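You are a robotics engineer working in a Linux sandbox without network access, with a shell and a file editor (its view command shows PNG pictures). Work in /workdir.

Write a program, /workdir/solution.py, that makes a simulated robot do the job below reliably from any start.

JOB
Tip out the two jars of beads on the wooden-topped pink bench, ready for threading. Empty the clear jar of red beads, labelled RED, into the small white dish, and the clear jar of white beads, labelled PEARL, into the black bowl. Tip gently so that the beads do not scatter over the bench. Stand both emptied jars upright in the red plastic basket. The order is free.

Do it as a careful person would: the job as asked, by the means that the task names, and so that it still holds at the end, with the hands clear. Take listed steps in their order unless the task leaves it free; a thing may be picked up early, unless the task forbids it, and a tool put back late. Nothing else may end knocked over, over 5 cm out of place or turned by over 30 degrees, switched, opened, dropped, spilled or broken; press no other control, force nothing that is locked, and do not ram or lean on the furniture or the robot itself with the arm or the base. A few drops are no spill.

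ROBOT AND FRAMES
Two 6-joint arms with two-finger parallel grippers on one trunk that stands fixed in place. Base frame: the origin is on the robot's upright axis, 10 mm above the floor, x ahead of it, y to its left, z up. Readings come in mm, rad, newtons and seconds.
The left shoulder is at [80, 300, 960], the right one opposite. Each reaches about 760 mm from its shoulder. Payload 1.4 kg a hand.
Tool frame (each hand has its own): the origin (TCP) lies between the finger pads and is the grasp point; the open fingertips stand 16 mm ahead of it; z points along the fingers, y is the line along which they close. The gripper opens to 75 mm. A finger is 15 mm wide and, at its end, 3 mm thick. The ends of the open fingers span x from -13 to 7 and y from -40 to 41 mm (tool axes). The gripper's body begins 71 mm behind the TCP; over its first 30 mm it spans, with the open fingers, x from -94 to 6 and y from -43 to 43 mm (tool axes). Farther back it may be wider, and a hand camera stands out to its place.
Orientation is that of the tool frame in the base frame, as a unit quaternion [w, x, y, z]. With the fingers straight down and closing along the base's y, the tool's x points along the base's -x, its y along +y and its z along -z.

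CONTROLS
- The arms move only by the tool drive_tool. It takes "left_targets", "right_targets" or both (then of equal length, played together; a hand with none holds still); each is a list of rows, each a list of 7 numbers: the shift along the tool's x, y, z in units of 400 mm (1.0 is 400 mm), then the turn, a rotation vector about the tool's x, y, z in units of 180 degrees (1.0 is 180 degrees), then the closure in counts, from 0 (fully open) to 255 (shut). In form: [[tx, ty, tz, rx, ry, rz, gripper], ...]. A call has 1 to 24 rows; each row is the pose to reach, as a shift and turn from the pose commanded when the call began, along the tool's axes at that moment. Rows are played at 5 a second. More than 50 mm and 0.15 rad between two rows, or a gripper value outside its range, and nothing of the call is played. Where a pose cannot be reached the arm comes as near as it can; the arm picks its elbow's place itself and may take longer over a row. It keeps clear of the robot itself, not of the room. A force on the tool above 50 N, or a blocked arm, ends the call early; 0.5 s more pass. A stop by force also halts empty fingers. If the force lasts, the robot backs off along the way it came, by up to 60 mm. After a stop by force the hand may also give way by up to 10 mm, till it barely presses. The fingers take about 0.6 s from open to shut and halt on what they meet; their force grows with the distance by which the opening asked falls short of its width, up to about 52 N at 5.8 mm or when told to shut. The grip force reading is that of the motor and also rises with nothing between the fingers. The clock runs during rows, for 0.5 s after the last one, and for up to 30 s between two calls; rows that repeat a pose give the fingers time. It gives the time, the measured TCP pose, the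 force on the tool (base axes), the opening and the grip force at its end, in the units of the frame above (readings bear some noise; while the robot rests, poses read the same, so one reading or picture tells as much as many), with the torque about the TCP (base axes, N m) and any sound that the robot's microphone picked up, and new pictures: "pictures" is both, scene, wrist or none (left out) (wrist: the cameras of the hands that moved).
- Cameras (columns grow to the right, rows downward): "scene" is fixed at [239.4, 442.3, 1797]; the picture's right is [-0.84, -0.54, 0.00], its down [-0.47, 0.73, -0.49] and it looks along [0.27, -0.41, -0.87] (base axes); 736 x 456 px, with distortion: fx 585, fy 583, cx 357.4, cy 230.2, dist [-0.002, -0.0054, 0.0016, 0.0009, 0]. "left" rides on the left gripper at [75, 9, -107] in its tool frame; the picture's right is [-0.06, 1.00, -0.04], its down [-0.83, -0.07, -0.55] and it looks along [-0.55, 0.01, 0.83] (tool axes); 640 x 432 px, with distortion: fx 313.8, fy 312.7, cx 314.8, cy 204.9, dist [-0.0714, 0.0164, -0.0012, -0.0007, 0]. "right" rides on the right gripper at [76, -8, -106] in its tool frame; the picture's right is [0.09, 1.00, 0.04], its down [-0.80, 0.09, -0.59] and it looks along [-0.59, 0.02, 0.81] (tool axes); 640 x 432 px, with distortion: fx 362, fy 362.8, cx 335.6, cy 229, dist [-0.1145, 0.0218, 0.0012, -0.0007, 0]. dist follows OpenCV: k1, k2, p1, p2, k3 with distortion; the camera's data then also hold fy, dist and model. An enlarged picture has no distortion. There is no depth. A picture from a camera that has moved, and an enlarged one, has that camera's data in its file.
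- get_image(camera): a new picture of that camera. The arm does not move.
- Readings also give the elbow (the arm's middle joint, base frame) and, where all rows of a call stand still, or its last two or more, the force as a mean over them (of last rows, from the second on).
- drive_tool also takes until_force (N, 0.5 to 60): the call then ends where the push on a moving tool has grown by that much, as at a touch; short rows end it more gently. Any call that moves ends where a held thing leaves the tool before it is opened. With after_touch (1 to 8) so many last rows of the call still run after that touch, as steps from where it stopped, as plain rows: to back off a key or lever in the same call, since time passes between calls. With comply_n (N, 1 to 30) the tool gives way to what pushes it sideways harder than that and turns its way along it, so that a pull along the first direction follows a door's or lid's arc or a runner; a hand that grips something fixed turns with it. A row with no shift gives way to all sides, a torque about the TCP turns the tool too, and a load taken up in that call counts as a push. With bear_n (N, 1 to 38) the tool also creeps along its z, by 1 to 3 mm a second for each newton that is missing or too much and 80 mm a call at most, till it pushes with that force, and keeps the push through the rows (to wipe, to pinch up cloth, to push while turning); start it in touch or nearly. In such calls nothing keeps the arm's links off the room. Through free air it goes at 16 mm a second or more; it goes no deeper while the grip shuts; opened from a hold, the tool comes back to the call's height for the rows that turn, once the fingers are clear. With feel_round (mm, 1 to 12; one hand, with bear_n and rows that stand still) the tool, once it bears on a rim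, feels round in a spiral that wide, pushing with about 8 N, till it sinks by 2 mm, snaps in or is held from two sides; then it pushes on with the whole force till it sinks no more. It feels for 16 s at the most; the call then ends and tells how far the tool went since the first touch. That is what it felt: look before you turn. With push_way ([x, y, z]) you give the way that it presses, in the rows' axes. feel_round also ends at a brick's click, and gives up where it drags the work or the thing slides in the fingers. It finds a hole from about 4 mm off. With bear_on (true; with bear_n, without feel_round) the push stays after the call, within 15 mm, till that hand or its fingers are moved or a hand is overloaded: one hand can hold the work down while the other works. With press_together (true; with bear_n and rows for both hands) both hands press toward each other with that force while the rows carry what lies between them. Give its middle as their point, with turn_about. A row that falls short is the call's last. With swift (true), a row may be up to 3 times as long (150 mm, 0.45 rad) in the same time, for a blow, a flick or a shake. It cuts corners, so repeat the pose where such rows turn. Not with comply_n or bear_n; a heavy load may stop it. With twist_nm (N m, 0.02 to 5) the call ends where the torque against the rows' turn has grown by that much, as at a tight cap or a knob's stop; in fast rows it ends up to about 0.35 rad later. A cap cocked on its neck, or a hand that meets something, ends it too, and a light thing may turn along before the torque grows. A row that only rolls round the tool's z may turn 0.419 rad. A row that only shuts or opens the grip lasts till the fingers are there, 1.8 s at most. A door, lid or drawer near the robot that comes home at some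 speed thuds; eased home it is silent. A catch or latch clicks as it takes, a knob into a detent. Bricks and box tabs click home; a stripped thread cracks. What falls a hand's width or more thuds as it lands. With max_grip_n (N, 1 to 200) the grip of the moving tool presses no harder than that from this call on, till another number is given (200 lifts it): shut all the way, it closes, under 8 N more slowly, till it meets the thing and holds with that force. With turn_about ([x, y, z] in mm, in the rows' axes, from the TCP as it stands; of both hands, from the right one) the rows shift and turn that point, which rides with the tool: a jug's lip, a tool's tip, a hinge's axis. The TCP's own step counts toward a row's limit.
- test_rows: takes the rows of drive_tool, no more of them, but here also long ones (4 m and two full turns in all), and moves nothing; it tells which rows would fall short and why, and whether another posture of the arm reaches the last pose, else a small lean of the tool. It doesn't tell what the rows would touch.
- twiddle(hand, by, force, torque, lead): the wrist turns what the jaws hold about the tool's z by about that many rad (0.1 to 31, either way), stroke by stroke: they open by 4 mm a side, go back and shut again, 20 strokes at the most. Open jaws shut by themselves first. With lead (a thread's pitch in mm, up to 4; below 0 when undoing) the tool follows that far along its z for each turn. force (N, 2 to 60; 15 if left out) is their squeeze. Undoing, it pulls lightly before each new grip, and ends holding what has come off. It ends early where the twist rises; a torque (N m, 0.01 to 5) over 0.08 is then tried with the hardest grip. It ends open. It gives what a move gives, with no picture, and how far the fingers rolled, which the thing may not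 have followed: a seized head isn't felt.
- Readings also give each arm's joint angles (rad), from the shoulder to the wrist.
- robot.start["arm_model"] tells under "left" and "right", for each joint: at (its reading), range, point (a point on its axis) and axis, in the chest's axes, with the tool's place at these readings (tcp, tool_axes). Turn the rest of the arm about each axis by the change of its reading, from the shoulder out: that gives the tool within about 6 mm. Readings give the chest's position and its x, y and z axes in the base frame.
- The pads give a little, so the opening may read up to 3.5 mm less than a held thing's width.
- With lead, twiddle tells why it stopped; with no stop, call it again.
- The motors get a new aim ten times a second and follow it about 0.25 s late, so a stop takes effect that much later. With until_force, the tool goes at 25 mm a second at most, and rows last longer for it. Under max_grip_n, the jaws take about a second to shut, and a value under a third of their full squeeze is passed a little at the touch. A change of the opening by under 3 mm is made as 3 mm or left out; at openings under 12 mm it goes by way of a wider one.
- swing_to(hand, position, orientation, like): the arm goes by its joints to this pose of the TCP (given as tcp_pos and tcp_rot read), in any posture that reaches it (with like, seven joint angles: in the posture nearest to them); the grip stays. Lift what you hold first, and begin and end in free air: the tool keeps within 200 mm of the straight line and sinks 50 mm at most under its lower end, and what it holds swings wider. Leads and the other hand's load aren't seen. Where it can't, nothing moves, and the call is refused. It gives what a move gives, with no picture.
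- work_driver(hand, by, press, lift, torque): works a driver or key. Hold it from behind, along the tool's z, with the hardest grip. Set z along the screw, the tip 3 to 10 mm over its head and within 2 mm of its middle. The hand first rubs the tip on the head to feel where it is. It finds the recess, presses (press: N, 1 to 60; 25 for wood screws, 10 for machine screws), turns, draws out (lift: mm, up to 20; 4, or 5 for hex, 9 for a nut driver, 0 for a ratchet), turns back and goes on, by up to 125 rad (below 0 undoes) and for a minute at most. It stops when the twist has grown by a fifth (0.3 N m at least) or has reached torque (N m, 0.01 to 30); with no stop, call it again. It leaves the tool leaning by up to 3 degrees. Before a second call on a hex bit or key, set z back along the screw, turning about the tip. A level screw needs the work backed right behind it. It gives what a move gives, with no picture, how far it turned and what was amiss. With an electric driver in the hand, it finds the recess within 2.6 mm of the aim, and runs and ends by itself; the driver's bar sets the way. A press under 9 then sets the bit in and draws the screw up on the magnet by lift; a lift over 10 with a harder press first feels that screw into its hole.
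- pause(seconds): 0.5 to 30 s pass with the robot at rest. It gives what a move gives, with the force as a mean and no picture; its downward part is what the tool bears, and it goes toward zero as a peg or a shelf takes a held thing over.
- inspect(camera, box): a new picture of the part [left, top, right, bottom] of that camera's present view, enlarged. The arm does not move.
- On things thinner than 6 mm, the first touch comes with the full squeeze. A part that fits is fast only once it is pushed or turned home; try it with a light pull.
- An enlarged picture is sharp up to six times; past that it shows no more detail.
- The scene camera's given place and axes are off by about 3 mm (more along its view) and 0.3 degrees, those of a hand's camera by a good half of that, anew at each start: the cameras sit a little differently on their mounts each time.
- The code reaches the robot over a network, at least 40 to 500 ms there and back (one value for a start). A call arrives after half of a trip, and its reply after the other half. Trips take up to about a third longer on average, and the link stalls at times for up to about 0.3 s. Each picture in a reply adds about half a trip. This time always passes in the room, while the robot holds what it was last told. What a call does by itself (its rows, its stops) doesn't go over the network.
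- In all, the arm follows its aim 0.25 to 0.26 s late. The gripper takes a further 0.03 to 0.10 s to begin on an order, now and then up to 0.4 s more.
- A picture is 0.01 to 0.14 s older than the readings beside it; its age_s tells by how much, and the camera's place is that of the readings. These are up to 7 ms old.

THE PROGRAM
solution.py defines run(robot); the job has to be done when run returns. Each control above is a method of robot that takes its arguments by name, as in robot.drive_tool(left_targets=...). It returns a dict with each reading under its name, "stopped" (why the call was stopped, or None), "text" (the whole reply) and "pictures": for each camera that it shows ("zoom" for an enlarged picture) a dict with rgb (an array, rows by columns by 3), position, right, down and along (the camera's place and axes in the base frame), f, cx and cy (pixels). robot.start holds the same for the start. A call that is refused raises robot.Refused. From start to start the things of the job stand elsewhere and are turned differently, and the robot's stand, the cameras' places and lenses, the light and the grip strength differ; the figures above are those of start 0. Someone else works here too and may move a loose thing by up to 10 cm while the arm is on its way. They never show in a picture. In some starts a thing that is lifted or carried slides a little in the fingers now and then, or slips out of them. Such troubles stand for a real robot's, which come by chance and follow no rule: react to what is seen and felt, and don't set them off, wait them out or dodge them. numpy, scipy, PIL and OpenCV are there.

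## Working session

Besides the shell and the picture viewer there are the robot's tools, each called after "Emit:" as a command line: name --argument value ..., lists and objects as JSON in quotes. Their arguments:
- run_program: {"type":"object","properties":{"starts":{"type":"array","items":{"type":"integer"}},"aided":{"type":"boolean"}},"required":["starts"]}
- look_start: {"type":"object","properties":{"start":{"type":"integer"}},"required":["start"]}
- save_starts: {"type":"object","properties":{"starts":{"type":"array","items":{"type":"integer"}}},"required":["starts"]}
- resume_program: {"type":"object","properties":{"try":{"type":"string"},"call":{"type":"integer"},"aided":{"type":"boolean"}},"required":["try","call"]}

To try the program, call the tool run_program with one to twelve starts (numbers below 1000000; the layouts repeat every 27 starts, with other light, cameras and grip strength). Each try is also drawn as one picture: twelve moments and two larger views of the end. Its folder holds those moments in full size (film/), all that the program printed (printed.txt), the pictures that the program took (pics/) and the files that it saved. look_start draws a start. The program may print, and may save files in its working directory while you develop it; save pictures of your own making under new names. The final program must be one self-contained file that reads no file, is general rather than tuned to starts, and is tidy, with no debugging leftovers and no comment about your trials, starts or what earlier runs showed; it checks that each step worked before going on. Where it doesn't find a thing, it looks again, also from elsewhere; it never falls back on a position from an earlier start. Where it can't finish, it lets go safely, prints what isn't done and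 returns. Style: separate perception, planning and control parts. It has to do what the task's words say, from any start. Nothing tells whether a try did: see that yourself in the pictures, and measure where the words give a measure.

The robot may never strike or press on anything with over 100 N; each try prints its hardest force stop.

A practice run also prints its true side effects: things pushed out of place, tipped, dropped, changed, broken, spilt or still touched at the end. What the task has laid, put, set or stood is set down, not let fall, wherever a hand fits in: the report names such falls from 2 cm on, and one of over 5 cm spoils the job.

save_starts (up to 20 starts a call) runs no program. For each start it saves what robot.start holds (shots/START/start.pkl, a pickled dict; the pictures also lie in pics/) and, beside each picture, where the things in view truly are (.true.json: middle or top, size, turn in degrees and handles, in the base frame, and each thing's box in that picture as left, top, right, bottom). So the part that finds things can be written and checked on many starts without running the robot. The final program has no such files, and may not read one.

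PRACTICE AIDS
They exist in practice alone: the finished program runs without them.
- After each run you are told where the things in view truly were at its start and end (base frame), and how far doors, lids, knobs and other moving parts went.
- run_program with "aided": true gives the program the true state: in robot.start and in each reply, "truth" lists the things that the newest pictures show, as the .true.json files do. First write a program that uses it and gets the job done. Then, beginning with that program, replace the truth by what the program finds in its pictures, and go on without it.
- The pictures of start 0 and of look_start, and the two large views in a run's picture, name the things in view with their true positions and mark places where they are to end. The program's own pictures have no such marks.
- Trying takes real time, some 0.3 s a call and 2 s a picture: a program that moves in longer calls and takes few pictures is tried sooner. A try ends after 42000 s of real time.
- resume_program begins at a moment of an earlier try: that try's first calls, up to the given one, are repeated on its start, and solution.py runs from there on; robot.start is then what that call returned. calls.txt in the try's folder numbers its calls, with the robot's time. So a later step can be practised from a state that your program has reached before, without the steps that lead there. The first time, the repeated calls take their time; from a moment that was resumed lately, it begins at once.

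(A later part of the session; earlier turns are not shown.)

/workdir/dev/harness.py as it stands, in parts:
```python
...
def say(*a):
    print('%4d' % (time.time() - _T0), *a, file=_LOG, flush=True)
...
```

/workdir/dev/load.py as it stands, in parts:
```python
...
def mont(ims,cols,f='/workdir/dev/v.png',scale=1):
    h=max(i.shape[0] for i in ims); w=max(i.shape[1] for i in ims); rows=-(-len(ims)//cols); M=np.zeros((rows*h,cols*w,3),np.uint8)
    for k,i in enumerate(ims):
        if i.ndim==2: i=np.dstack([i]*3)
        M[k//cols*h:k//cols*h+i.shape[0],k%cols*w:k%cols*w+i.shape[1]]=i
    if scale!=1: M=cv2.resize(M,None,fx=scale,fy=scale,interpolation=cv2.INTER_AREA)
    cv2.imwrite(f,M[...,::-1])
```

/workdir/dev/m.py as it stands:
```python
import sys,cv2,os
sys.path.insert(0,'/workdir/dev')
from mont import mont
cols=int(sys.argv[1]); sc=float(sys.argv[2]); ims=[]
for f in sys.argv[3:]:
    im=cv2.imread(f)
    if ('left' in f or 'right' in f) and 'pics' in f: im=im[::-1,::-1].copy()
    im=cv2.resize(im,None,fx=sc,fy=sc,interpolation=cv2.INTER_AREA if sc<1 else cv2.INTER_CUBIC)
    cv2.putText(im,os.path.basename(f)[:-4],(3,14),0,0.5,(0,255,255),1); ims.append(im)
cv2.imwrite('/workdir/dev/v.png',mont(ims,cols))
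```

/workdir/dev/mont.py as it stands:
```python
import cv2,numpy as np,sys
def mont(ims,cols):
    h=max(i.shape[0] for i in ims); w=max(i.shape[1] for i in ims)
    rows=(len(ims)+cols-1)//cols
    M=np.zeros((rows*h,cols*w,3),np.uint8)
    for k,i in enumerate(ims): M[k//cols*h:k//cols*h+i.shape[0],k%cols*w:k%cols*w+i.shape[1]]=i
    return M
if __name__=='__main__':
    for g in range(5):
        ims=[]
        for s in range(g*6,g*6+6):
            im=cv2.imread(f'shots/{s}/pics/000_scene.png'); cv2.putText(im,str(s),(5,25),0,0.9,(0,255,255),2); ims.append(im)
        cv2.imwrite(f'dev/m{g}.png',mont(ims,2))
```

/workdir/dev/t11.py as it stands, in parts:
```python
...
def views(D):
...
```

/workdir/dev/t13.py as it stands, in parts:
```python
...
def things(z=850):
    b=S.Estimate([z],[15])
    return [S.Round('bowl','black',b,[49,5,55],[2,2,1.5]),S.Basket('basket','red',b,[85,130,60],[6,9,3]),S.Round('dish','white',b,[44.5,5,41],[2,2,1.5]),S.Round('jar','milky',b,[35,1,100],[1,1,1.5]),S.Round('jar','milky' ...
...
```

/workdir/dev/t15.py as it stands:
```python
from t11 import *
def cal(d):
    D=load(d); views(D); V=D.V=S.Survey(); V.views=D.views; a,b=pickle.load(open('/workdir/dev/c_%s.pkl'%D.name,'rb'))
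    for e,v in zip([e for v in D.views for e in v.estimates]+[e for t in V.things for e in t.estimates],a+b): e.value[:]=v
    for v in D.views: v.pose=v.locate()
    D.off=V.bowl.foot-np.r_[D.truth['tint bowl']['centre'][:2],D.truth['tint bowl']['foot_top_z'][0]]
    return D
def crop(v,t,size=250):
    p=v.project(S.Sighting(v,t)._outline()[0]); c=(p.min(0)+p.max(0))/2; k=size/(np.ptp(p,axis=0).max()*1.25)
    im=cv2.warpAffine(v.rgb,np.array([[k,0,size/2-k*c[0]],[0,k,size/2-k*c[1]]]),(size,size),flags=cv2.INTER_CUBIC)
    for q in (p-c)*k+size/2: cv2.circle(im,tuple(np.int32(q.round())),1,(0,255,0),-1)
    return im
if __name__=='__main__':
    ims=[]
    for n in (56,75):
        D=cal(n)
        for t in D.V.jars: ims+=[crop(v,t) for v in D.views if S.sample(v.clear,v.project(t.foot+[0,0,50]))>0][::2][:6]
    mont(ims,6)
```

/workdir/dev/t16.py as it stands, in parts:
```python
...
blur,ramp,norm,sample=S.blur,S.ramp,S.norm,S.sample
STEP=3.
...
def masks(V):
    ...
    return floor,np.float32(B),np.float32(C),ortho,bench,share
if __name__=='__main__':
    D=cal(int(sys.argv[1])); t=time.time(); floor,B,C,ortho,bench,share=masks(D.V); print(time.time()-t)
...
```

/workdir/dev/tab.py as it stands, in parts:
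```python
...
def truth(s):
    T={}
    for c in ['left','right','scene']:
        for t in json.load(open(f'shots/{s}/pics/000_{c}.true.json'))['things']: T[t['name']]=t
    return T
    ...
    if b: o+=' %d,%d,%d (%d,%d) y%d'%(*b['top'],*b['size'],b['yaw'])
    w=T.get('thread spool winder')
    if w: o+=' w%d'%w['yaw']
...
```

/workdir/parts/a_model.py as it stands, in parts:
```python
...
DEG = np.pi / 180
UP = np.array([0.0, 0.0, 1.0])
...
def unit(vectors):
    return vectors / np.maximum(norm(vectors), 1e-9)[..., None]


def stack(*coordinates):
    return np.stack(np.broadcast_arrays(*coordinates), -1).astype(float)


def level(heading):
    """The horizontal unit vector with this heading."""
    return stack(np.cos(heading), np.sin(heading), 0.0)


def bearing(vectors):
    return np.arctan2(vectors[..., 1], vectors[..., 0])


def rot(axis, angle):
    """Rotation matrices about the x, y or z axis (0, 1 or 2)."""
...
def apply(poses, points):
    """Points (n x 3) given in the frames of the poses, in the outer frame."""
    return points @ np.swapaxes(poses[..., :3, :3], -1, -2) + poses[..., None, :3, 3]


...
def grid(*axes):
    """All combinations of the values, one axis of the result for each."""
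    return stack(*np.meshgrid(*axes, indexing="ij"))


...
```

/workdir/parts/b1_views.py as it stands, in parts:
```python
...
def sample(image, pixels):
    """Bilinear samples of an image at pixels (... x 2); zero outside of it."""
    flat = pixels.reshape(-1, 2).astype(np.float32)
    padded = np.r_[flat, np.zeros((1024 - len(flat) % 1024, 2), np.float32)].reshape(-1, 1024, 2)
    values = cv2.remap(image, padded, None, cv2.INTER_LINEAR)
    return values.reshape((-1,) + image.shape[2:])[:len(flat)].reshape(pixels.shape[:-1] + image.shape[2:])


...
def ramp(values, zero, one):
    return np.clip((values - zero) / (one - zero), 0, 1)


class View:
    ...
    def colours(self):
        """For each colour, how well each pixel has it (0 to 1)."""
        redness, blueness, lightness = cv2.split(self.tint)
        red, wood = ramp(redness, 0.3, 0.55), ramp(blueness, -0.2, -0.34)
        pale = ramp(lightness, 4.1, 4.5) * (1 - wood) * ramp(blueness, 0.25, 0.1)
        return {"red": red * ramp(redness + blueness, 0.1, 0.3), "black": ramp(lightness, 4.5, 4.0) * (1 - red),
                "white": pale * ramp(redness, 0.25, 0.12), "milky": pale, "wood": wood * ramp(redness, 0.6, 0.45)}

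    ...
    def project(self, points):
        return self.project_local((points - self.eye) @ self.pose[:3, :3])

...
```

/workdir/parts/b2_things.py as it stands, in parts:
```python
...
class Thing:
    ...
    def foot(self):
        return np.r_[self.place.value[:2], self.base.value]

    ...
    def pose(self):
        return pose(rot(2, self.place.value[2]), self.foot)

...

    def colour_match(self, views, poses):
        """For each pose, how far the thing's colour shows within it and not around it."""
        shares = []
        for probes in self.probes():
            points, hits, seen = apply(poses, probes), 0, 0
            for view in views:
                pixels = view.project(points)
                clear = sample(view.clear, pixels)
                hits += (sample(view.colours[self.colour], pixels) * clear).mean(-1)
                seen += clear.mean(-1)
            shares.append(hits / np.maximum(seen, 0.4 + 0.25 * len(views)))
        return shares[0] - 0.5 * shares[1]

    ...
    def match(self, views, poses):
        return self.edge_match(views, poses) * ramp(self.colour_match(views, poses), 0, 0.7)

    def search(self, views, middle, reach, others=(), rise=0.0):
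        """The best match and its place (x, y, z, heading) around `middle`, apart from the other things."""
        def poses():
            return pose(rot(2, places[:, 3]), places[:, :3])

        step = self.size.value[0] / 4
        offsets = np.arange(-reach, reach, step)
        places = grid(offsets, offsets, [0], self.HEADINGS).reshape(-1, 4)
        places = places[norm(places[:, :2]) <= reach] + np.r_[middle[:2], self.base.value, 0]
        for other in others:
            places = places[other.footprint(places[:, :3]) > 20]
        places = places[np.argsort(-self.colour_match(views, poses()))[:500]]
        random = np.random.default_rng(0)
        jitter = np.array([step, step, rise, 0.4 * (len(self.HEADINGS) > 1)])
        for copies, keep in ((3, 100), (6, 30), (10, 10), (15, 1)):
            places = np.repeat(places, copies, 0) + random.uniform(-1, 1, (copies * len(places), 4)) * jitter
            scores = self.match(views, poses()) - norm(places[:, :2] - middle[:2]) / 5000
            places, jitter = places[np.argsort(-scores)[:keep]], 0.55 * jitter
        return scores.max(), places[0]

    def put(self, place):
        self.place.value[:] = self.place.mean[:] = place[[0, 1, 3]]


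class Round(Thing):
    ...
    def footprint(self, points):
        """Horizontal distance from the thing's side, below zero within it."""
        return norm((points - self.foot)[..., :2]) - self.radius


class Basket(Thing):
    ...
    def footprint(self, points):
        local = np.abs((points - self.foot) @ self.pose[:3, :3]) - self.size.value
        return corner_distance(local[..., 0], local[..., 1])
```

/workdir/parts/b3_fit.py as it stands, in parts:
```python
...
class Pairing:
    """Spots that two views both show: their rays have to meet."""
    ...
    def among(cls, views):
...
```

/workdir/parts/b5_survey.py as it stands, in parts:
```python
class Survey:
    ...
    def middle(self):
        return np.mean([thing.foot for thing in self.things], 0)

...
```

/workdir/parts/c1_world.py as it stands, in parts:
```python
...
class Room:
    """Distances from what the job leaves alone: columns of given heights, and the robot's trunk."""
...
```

View /workdir/dev/v.png

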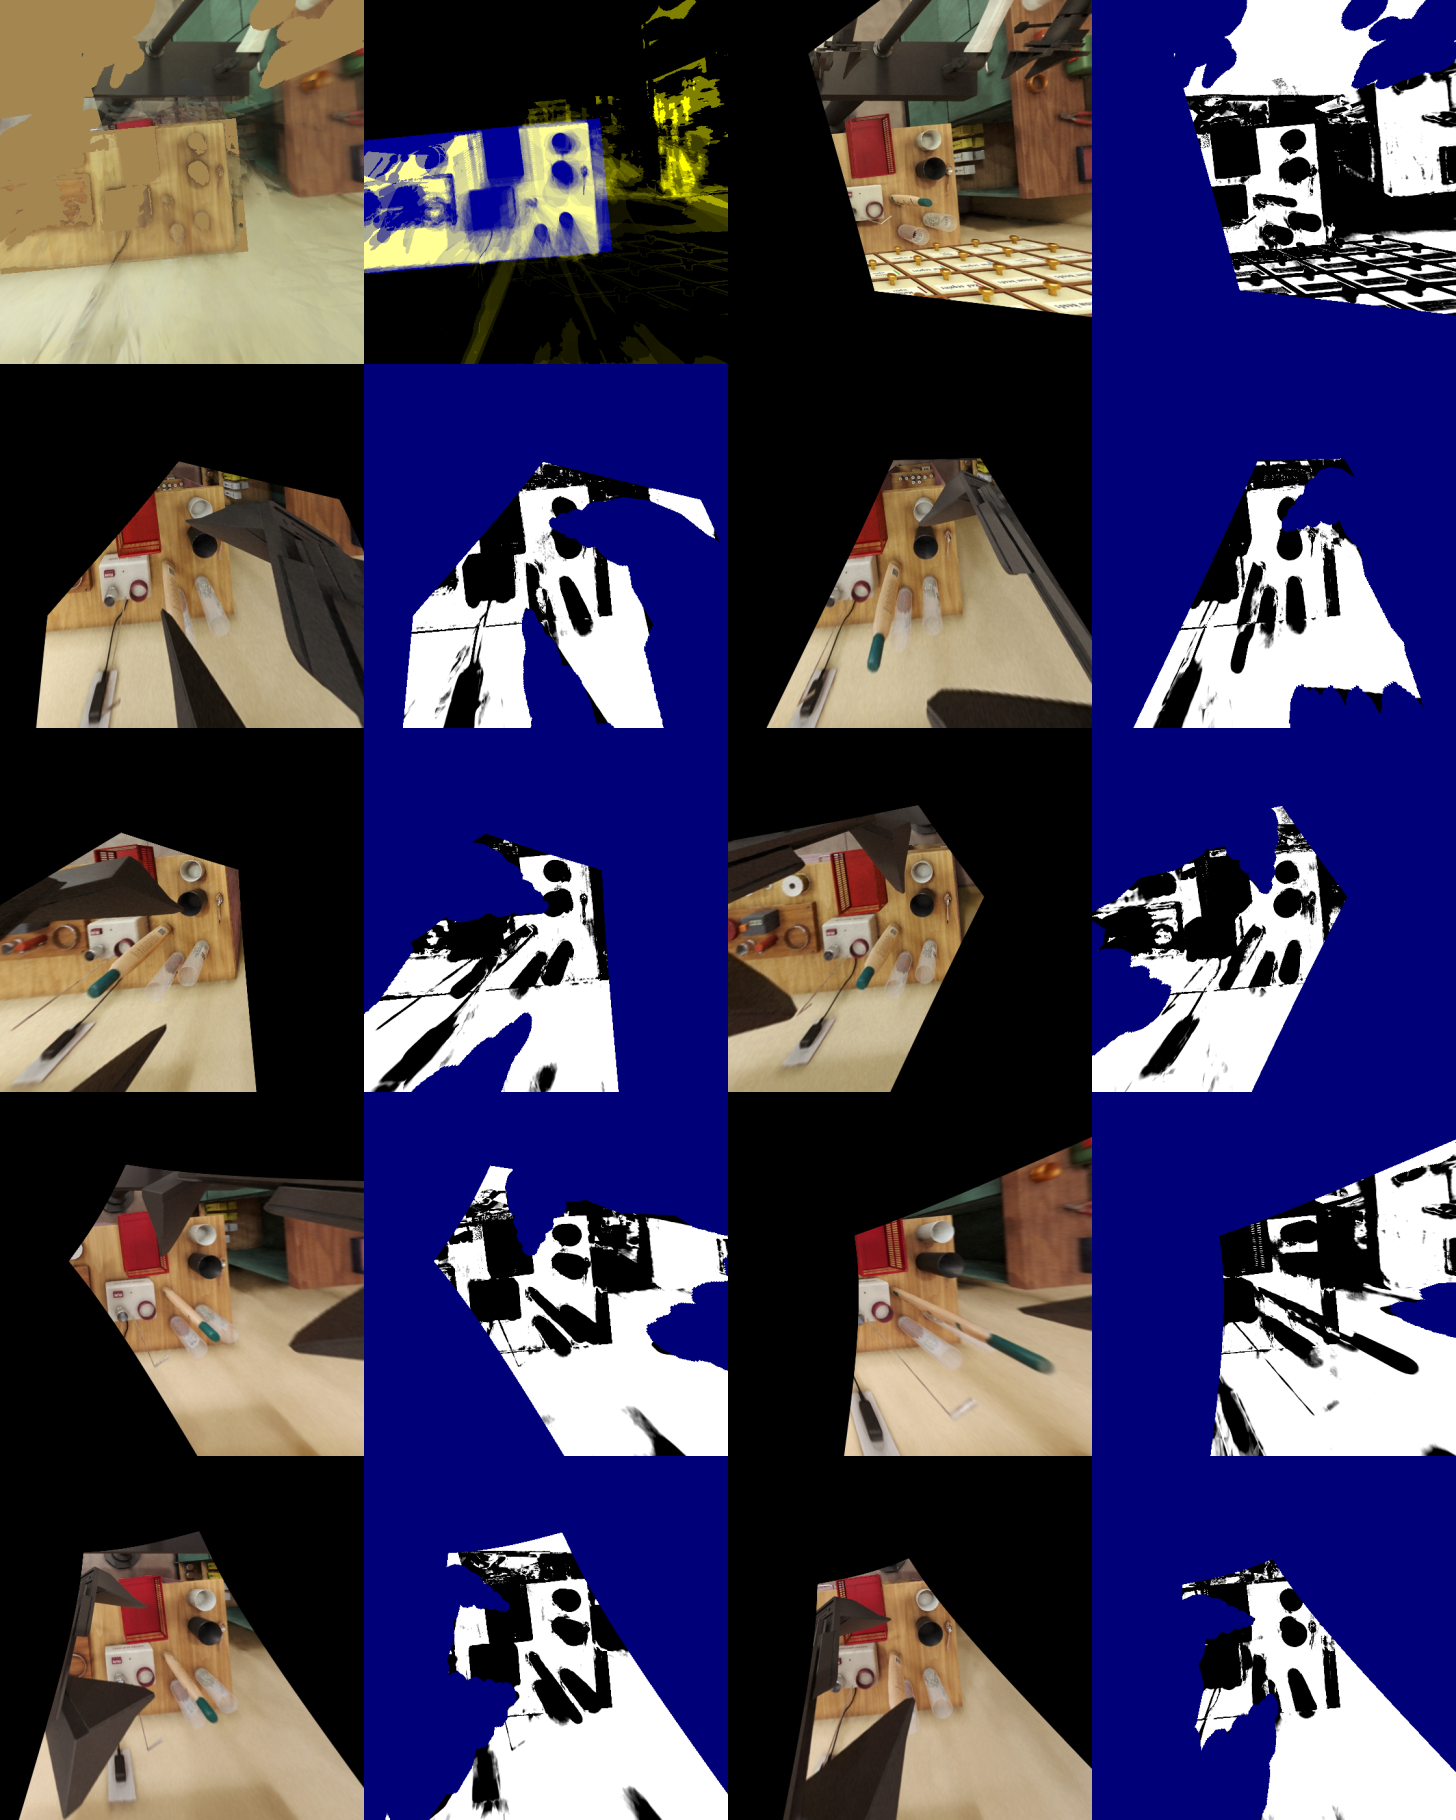

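```bash
cd /workdir && cat > dev/t17.py <<'E'
from t16 import *
def carve(V,floor,B,C):
    hs=np.arange(6,250,6.); o=floor[0,0]; N=200; c0=V.middle[:2]-600
    F=np.zeros((len(hs),N,N),np.float32); A=F.copy()
    for v,b,c in zip(V.views,B,C):
        im=cv2.merge([cv2.erode(b+(1-c),np.ones((3,3),np.uint8))*c*0+b,c]); e=v.eye-o
        for k,h in enumerate(hs):
            if h>e[2]-30: break
            s=e[2]/(e[2]-h); t=(e[:2]+(c0-v.eye[:2])*s)/STEP
            r=cv2.warpAffine(im,np.array([[s*6/STEP,0,t[1]],[0,s*6/STEP,t[0]]]),(N,N),flags=cv2.WARP_INVERSE_MAP|cv2.INTER_LINEAR); F[k]+=r[...,0]; A[k]+=r[...,1]
    return hs,F,A,c0
def front(V,floor,share):
    g=np.stack(np.gradient(blur(share,1.5)),-1); sel=(norm(floor-V.middle)<480)&(norm(g)>.04); P=floor[sel][:,:2]; G=g[sel]; best=(0,)
    for th in np.arange(-120,120,.5)*S.DEG:
        n=S.level(th)[:2]; h,ed=np.histogram(P@n,np.arange(150,700,3),weights=G@n); h=ndimage.gaussian_filter1d(h,1)
        if h.max()>best[0]: best=(h.max(),th,ed[h.argmax()]+1.5)
    return best
def tri(V):
    P=S.Pairing.among(V.views); out=[]
    for p in P:
        a,b=(r@v.pose[:3,:3].T for v,r in zip(p.views,p.rays)); t=p.views[1].eye-p.views[0].eye; n=np.cross(a,b); s=(np.cross(t,b)*n).sum(1)/(n*n).sum(1)
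        ok=(abs(n@t)/norm(n)<2)&(norm(n)>.1)&(s>100); out.append((p.views[0].eye+a*s[:,None])[ok])
    return np.concatenate(out)
def draw(D,top,c0,k=2):
    im=cv2.applyColorMap(np.uint8(np.clip(top,0,255)),cv2.COLORMAP_TURBO)[...,::-1]; im=cv2.resize(im,None,fx=k,fy=k,interpolation=0)
    for t in D.truth.values():
        if 'foot_top_z' in t and abs(t['foot_top_z'][0]+D.off[2]-D.V.bench.value[0])<8:
            c=((t['centre']+D.off)[:2]-c0)/6*k+k/2; h=t['foot_top_z'][1]-t['foot_top_z'][0]
            if h>70: cv2.polylines(im,[np.int32(cv2.boxPoints(((c[1],c[0]),(t['size'][1]/6*k,t['size'][0]/6*k),-t.get('yaw',0))))],True,(255,255,255)); cv2.putText(im,'%d/%d'%(h,top[int(c[0]/k),int(c[1]/k)] if 0<min(c) and max(c)<len(im) else 0),(int(c[1])-20,int(c[0])-14),0,.35,(255,255,255))
    cv2.putText(im,D.name[9:],(2,60),0,.6,(255,255,255)); return im
if __name__=='__main__':
    ims=[]
    for d in SURVEYS:
        D=cal(d); V=D.V; floor,B,C,ortho,bench,share=masks(V); hs,F,A,c0=carve(V,floor,B,C)
        pickle.dump((hs,np.float16(F),np.float16(A),c0),open('/tmp/cv_%s.pkl'%D.name,'wb'))
        sc=np.cumsum(np.clip(.25-F/np.maximum(A,1),-.3,1),0); top=np.where(sc.max(0)>0,hs[sc.argmax(0)],0)
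        s,th,dd=front(V,floor,share); X=tri(V); n=S.level(th); dep=X@n-dd; hi=(X[:,2]>V.bench.value[0]+240)&(abs((X-V.middle)@S.level(th+np.pi/2))<400)&(dep>200)&(dep<700)
        face=np.median(dep[hi]); on=hi&(abs(dep-face)<8)
        print(D.name,'%.0f %.1f %.0f'%(s,th/S.DEG,dd),D.truth.get('thread spool winder',{}).get('yaw',0)+90,hi.sum(),np.percentile(dep[hi],[5,20,35,50,80]).round(),(np.percentile(X[on,2],[0,3,10])-V.bench.value[0]).round(),'jars',[round(j.foot@n-dd) for j in V.jars],'back',np.percentile(floor[bench]@n-dd,99.5).round())
        ims.append(draw(D,top,c0)[40:-30])
    mont(ims,4)
E
cd dev && time python3 t17.py
```

```text
007_start0 25 -1.5 328 -2.0 205 [449. 453. 454. 455. 464.] [319. 335. 360.] jars [316, 474] back 586.0
007_start5 12 -0.5 154 -86.0 138 [456. 511. 531. 551. 593.] [418. 418. 419.] jars [114, 218] back 372.0
008_start55 15 6.0 314 5.0 566 [445. 449. 450. 451. 453.] [311. 328. 362.] jars [439, 481] back 598.0
008_start56 13 -6.5 328 -5.0 234 [448. 451. 453. 455. 458.] [308. 320. 359.] jars [399, 452] back 522.0
008_start57 14 1.5 314 1.0 169 [439. 441. 442. 443. 445.] [315. 321. 359.] jars [410, 454] back 520.0
008_start58 14 -0.5 326 -1.0 580 [445. 449. 450. 451. 454.] [315. 320. 335.] jars [234, 466] back 582.0
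008_start64 17 0.0 370 -2.0 255 [447. 455. 457. 459. 479.] [313. 326. 359.] jars [345, 442] back 593.0
008_start66 9 -84.5 188 6.0 1 [205. 205. 205. 205. 205.] [321. 321. 321.] jars [-294, -403] back 570.0
008_start68 13 1.5 334 1.0 71 [430. 441. 445. 447. 467.] [317. 317. 321.] jars [365, 463] back 594.0
008_start69 29 43.5 430 44.0 153 [446. 449. 449. 449. 450.] [314. 335. 358.] jars [401, 452] back 587.0
008_start74 21 -4.0 328 -4.0 354 [439. 446. 447. 448. 449.] [314. 319. 360.] jars [382, 450] back 584.0
008_start75 15 -5.5 364 -5.0 113 [442. 451. 453. 455. 464.] [317. 319. 330.] jars [413, 308] back 637.0
008_start76 9 39.0 484 39.0 340 [446. 450. 451. 452. 454.] [306. 356. 363.] jars [272, 485] back 580.0
008_start78 17 -6.0 314 -6.0 257 [445. 452. 453. 454. 456.] [319. 325. 360.] jars [406, 441] back 583.0
real	0m57.045s
user	1m10.171s
sys	0m4.646s
```

View /workdir/dev/v.png

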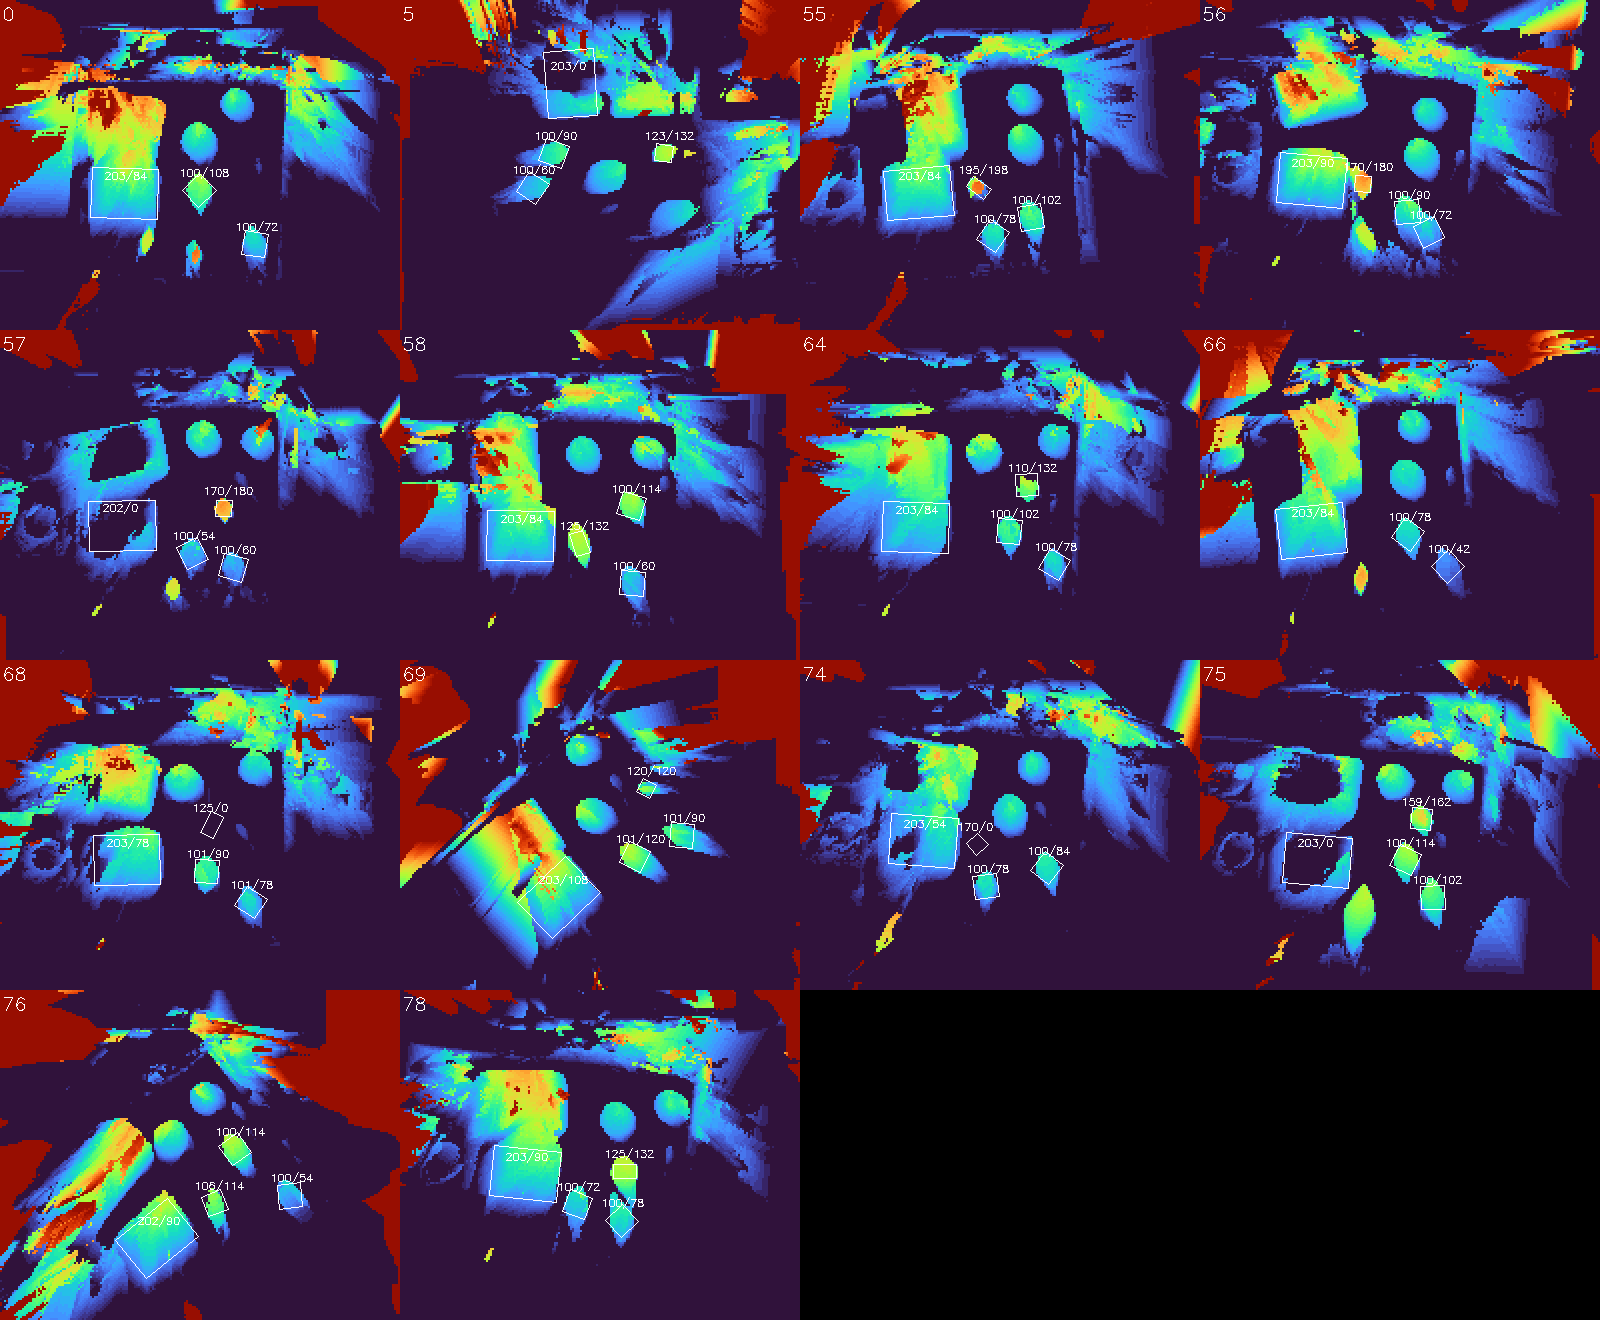

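```bash
cd /workdir && python3 dev/m.py 2 0.8 runs/008_start68/pics/004_scene.png shots/14/pics/*scene.png runs/008_start74/pics/004_scene.png shots/20/pics/*scene.png runs/008_start78/pics/004_scene.png runs/008_start75/pics/004_scene.png
```

```text
(no output)
```

View /workdir/dev/v.png

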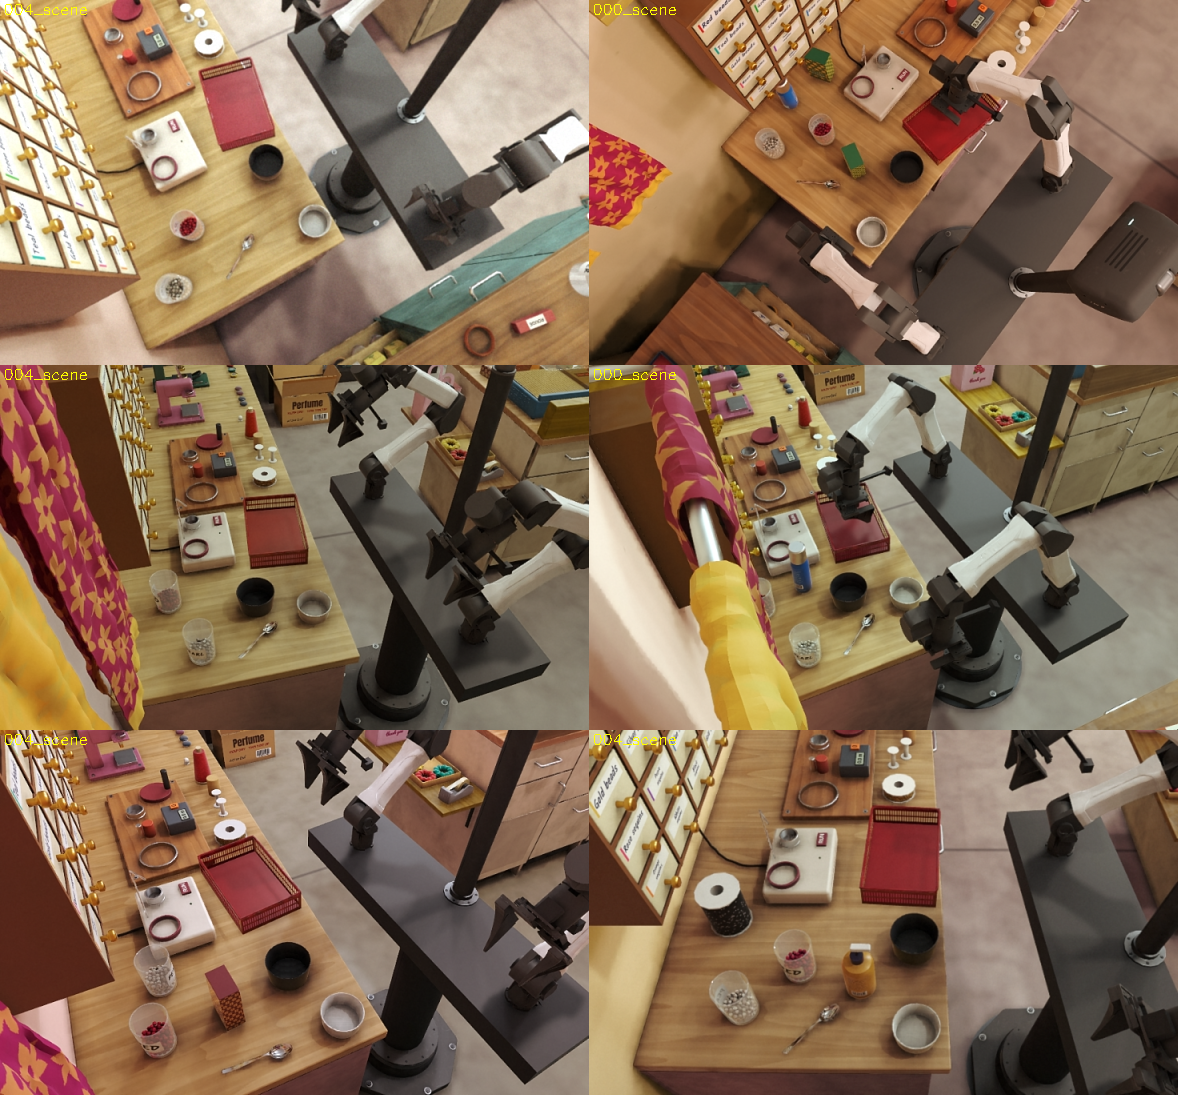

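```bash
cd /workdir
python3 - <<'E'
s=open('/workdir/parts/b2_things.py').read()
a=s.index('    def search(self'); b=s.index('    def put(self')
s=s[:a]+'''    def best_of(self, views, places, jitter, favour=0.0):
        """Refine the likeliest of the places (x, y, z, heading); gives the best match and its place."""
        def poses():
            return pose(rot(2, places[:, 3]), places[:, :3])

        places = np.c_[places, np.zeros(len(places)) + favour]
        places = places[np.argsort(-self.colour_match(views, poses()))[:500]]
        random = np.random.default_rng(0)
        jitter = np.r_[jitter, 0]
        for copies, keep in ((3, 100), (6, 30), (10, 10), (15, 1)):
            places = np.repeat(places, copies, 0) + random.uniform(-1, 1, (copies * len(places), 5)) * jitter
            scores = self.match(views, poses()) + places[:, 4]
            places, jitter = places[np.argsort(-scores)[:keep]], 0.55 * jitter
        return scores.max(), places[0, :4]

    def search(self, views, middle, reach, others=(), rise=0.0):
        """The best match and its place around `middle`, apart from the other things."""
        step = self.size.value[0] / 4
        offsets = np.arange(-reach, reach, step)
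        places = grid(offsets, offsets, [0], self.HEADINGS).reshape(-1, 4)
        places = places[norm(places[:, :2]) <= reach] + np.r_[middle[:2], self.base.value, 0]
        for other in others:
            places = places[other.footprint(places[:, :3]) > 20]
        jitter = [step, step, rise, 0.4 * (len(self.HEADINGS) > 1)]
        return self.best_of(views, places, jitter, -norm(places[:, :2] - middle[:2]) / 5000)

'''+s[b:]
open('/workdir/parts/b2_things.py','w').write(s)
E
cat > parts/b4_bench.py <<'E'


# ------------------------------------------------------- perception: the bench

class BenchEdge(Thing):
    """A stretch of the bench's border, with the wood on the side of its x axis."""

    def __init__(self, views, base, points, headings):
        super().__init__("bench edge", "wood", base, [0, 270, 0], np.zeros(3))
        places = np.concatenate([points, np.broadcast_to(headings, points.shape[:-1])[..., None]], -1)
        self.score, place = self.best_of(views, places.reshape(-1, 4), [6, 6, 0, 0.03])
        self.put(place)

    def outline(self, eyes):
        return np.linspace(-1, 1, 40)[:, None] * self.size.value, unit(self.size.value)

    def probes(self):
        points = self.outline(None)[0][::3]
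        return points + [14, 0, 0], points - [14, 0, 0]

    def depth(self, points):
        return (points - self.foot) @ self.pose[:3, 0]


class Bench:
    """The extent of the bench, and how high it is built up with things other than those of the job."""

    STEP, REACH = 3.0, 840.0  # of the views as laid flat on the bench
    TALLEST = 215.0

    def __init__(self, views, things):
        base = things[0].base
        feet = np.array([thing.foot for thing in things])
        self.middle = middle = feet.mean(0)
        self.height = middle[2]
        headings = bearing(middle) + np.arange(-70, 70, 3)[:, None] * DEG
        nearest = np.sort(level(headings) @ (feet - middle).T, -1)[..., 1]
        points = middle + level(headings) * (nearest - np.arange(30, 250, 8))[..., None]
        self.front = BenchEdge(views, base, points, headings)
        heading = self.front.place.value[2]
        self.back = BenchEdge(views, base, self.front.foot + level(heading) * np.c_[520:660:3], heading + np.pi)
        self.ends = []
        for way in (heading - np.pi / 2, heading + np.pi / 2):
            centre = (self.front.foot + self.back.foot) / 2
            beyond = ((feet - centre) @ level(way)).max() + np.c_[35:300:4]
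            self.ends.append(BenchEdge(views, base, centre + level(way) * beyond, way + np.pi))
        say('edges', np.array([e.score for e in (self.front, self.back, *self.ends)]), heading / DEG, self.front.depth(np.array([0 * UP, self.back.foot])))  #dbg
        self.ends = [end for end in self.ends if end.score > 0.35]
        self.cells = stack(*np.moveaxis(Room.CELLS, -1, 0), self.height)
        self.clutter = self._carve(self._backgrounds(views, things))

    def inset(self, points):
        """How far the points lie within the bench's front edge and ends."""
        return np.min([edge.depth(points) for edge in (self.front, *self.ends)], 0)

    def _backgrounds(self, views, things):
        """Each view, laid flat: where it shows the bare bench or wall, and where it tells anything at all."""
        def haze(image):
            small = cv2.resize(np.float32(image), None, fx=1 / 8, fy=1 / 8, interpolation=cv2.INTER_AREA)
            return cv2.resize(blur(small, 2.5), image.shape[1::-1])

        offsets = np.arange(-self.REACH, self.REACH, self.STEP)
        plane = self.middle + grid(offsets, offsets, [0])[:, :, 0]
        wall = self.back.depth(plane) < -4
        top = (self.inset(plane) > 4) & (self.back.depth(plane) > 4)
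        flats = {}
        for view in views:
            pixels = view.project(plane)
            tint, clear = sample(view.tint, pixels), sample(view.clear, pixels) > 0.99
            covered = {thing: sample(thing.silhouette(view), pixels) > 0 for thing in things}
            clear_of_things = clear & (top | wall) & ~np.any(list(covered.values()), 0)
            wood = top & clear_of_things & (sample(view.colours["wood"], pixels) > 0.5)
            if wood.sum() > 500:
                tint -= np.median(tint[wood], 0)
                bare = (wood & (norm(tint / [0.16, 0.25, 0.9]) < 1)) | (wall & clear_of_things)
                known = np.any([covered[thing] & clear & (sample(view.colours[thing.colour], pixels) > 0.5)
                                for thing in things if thing.colour in ("red", "black")], 0)
                flats[view] = tint, bare, clear_of_things, known
        tints = np.sort([np.where(bare[..., None], tint, np.inf) for tint, bare, _, _ in flats.values()], 0)
        counts = np.isfinite(tints).sum(0)
        usual = np.where(counts > 2 * top[..., None], np.take_along_axis(tints, counts[None] // 2, 0)[0], 0)
        for view, (tint, _, clear, known) in flats.items():
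            change = (tint - usual) * CONTRAST
            alike = clear * ramp(norm(change), 0.35, 0.15)
            for _ in range(2):
                sheen = haze(change * alike[..., None]) / (haze(alike) + 0.05)[..., None]
                alike = clear * ramp(norm(change - sheen), 0.2, 0.1)
            yield view, np.float32(stack(np.maximum(alike, known), clear | known))

    def _carve(self, backgrounds):
        """For each cell, the height up to which nearly all views find something in their way."""
        heights = np.arange(0, self.TALLEST, Room.STEP)
        votes = np.zeros((len(heights),) + self.cells.shape[:2], np.float32)
        for view, background in backgrounds:
            eye = view.eye - self.middle
            vote = background @ np.float32([-4, 1])
            for layer, height in zip(votes, heights[heights < eye[2] - 30]):
                scale = eye[2] / (eye[2] - height)
                corner = eye[:2] + (Room.LOW - view.eye)[:2] * scale + self.REACH
                layer += cv2.warpAffine(vote, np.c_[np.eye(2) * scale * Room.STEP, corner[::-1]] / self.STEP,
                                        layer.shape[::-1], flags=cv2.WARP_INVERSE_MAP | cv2.INTER_LINEAR)
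        filled = ndimage.binary_opening(votes > 1.2, np.ones((2, 2, 2)))
        return (filled * heights[:, None, None]).max(0) * (self.inset(self.cells) > -10)
E
python3 - <<'E'
s=open('/workdir/parts/b2_things.py').read()
s=s.replace('''    def colour_match(self''','''    def silhouette(self, view):
        """The pixels of the view that the thing covers, and a little more."""
        rim = self.outline(np.array([1e3, 0, 0]))[0]
        pixels = view.project(apply(self.pose, np.r_[rim, rim * [1, 1, 0]]))
        mask = cv2.fillPoly(np.zeros_like(view.clear), [cv2.convexHull(np.int32(pixels.round()))], 1)
        return cv2.dilate(mask, np.ones((7, 7)))

    def colour_match(self''')
open('/workdir/parts/b2_things.py','w').write(s)
E
cat > dev/t18.py <<'E'
from t17 import *
if __name__=='__main__':
    ims=[]
    for d in SURVEYS:
        D=cal(d); V=D.V; t=time.time(); print(D.name[9:],end=' '); b=S.Bench(V.views,V.things)
        top=b.clutter.copy(); top[(b.inset(b.cells)<0)|(b.back.depth(b.cells)<0)]+=12
        im=draw(D,top,S.Room.LOW[:2]); im=np.pad(im,((200,200),(200,200),(0,0))); c=np.int32((V.middle[:2]-S.Room.LOW[:2])/3)+200
        im=im[c[0]-130:c[0]+160,c[1]-200:c[1]+170].copy(); cv2.putText(im,D.name[9:],(2,20),0,.6,(255,255,255)); ims.append(im)
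        V.views=[]; pickle.dump((V,b,D.models),open('/workdir/dev/w_%s.pkl'%D.name[9:],'wb'))
    mont(ims,4); print(time.time()-t)
E
cd dev && time python3 t18.py
```

```text
0 edges [0.59 0.34 0.2  0.82] -1.7776418676382313 [-332.96  586.42]
5 edges [0.48 0.08 0.19 0.17] 0.6322965905698819 [-139.7   667.48]
55 edges [0.36 0.2  0.33 0.7 ] 5.186766610140023 [-313.44  595.02]
56 edges [0.39 0.22 0.32 0.74] -5.2492376764981445 [-336.42  592.13]
57 edges [0.51 0.18 0.2  0.68] 1.1435385878318387 [-308.49  588.73]
58 edges [0.49 0.5  0.28 0.8 ] -0.7996232797102867 [-325.5   590.08]
64 edges [0.6  0.54 0.24 0.55] -1.2824400291985005 [-380.82  586.23]
66 edges [0.2  0.07 0.13 0.09] 85.37699711828996 [-64.97 649.2 ]
68 edges [0.62 0.63 0.23 0.78] 0.680674266812188 [-333.51  592.44]
69 edges [0.88 0.69 0.2  0.57] 43.383717430494805 [-431.28  590.68]
74 edges [0.78 0.62 0.33 0.83] -4.349064200336356 [-329.44  589.83]
75 edges [0.57 0.21 0.18 0.4 ] -5.242009767814301 [-369.62  591.78]
76 edges [0.28 0.59 0.27 0.93] 39.54564124073925 [-485.54  590.16]
78 edges [0.61 0.46 0.22 0.78] -6.071842637474522 [-318.23  586.67]
2.1735920906066895
real	0m30.885s
user	0m31.458s
sys	0m1.341s
```

View /workdir/dev/v.png

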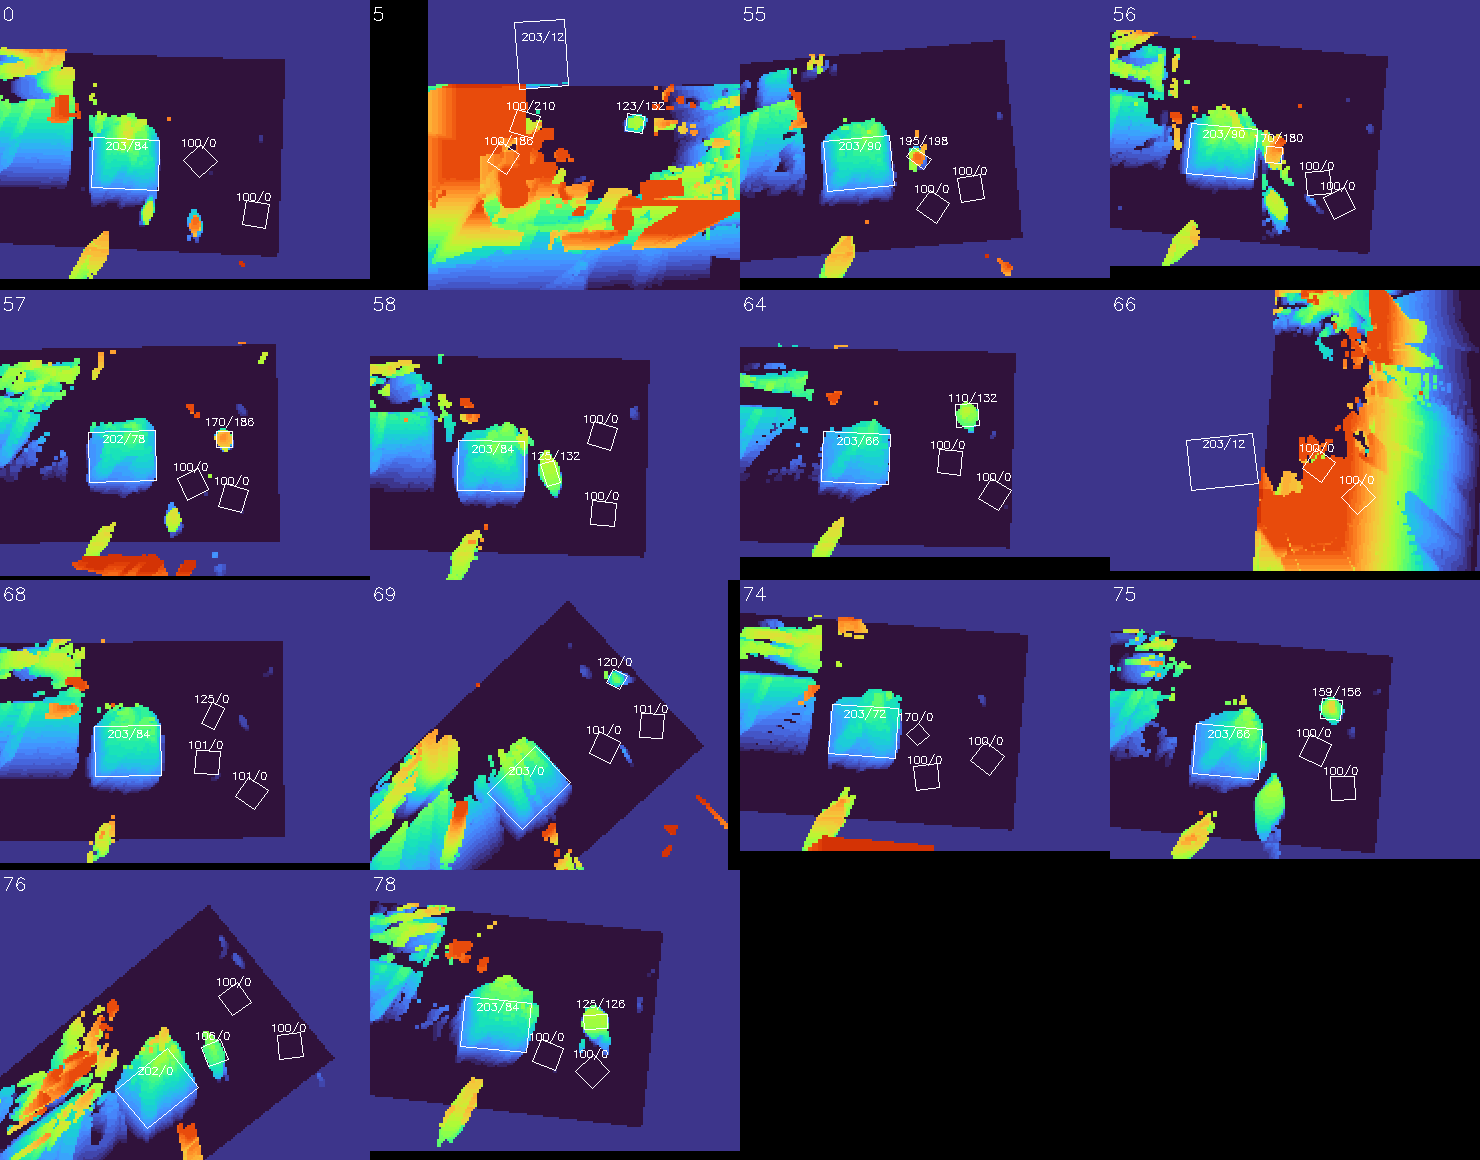

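```bash
cd /workdir && python3 - <<'E'
s=open('/workdir/parts/b4_bench.py').read()
a=s.index('    def __init__(self, views, base, points'); b=s.index('    def outline(self')
s=s[:a]+'''    def __init__(self, views, things, headings, gaps):
        """Find the edge with one of these headings, at one of these distances from the nearest thing."""
        super().__init__("bench edge", "wood", things[0].base, [0, 270, 0], np.zeros(3))
        feet = np.array([thing.foot for thing in things])
        heading, gap = grid(headings, gaps).reshape(-1, 2).T
        offset = (level(heading) @ (feet - feet.mean(0)).T).min(1) - gap
        places = np.c_[feet.mean(0) + level(heading) * offset[:, None], heading]
        self.score, place = self.best_of(views, places, [6, 6, 0, 0.03 if len(headings) > 1 else 0.002])
        self.put(place)

'''+s[b:]
s=s.replace("        return points + [14, 0, 0], points - [14, 0, 0]","        return points + [14, 0, 0], np.r_[points - [14, 0, 0], points[::2] - [90, 0, 0]]")
a=s.index('        base = things[0].base'); b=s.index('        self.cells = ')
s=s[:a]+'''        self.middle = np.mean([thing.foot for thing in things], 0)
        self.height = self.middle[2]
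        clearest = BenchEdge(views, things, np.arange(0, 360, 3) * DEG, np.arange(25, 250, 8))
        edges = [BenchEdge(views, things, [clearest.place.value[2] + turn * np.pi / 2], np.arange(25, 300, 3))
                 for turn in range(4)]
        facing = np.argmin([edge.depth(np.zeros(3)) for edge in edges])
        self.front, self.back = edges[facing], edges[facing - 2]
        end = max(edges[facing - 1], edges[facing - 3], key=lambda edge: edge.score)
        self.ends = [end] if end.score > 0.3 else []
        say('edges', np.array([edges[facing - k].score for k in (0, 2, 1, 3)]), self.front.place.value[2] / DEG, self.front.depth(np.array([0 * UP, self.back.foot])))  #dbg
'''+s[b:]
s=s.replace('''        filled = ndimage.binary_opening(votes > 1.2, np.ones((2, 2, 2)))
        return (filled * heights[:, None, None]).max(0) * (self.inset(self.cells) > -10)''','''        tops = heights[np.cumsum(np.clip(votes - 1, -1.5, 10), 0).argmax(0)]
        return ndimage.grey_opening(tops, 2) * (self.inset(self.cells) > -10)''')
s=s.replace('''        self.clutter = self._carve(self._backgrounds(views, things))
''','''        self.clutter = self._carve(self._backgrounds(views, things))
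        for thing in things:
            self.clutter[thing.footprint(self.cells) < 10] = 0
''')
open('/workdir/parts/b4_bench.py','w').write(s)
E
cd dev && time python3 t18.py
```

```text
0 edges [0.6  0.33 0.84 0.14] 357.86884125984926 [-333.12  585.45]
5 edges [0.39 0.41 0.71 0.1 ] 273.16940822977597 [-484.6   594.18]
55 edges [0.38 0.23 0.7  0.32] 365.46066303556506 [-314.22  594.16]
56 edges [0.39 0.24 0.74 0.29] 354.43721147284975 [-335.21  589.77]
57 edges [0.54 0.18 0.63 0.17] 360.97678675175206 [-308.4   588.67]
58 edges [0.45 0.51 0.75 0.27] 358.44580984705266 [-322.54  590.61]
64 edges [0.62 0.52 0.59 0.18] 358.33654466426964 [-381.13  586.53]
66 edges [0.21 0.38 0.86 0.3 ] 365.9698965210943 [-325.52  592.23]
68 edges [0.67 0.65 0.79 0.16] 360.71672158521113 [-333.82  593.42]
69 edges [0.88 0.66 0.65 0.15] 43.6174177702 [-432.33  591.33]
74 edges [0.79 0.63 0.83 0.29] 355.68232523227897 [-329.47  588.83]
75 edges [0.62 0.21 0.39 0.16] 354.85040846467865 [-368.96  593.49]
76 edges [0.3  0.59 0.86 0.24] 399.02013495605354 [-485.58  588.55]
78 edges [0.63 0.46 0.76 0.2 ] 353.5947907652365 [-318.22  586.79]
2.528109550476074
real	0m34.873s
user	0m35.418s
sys	0m1.520s
```

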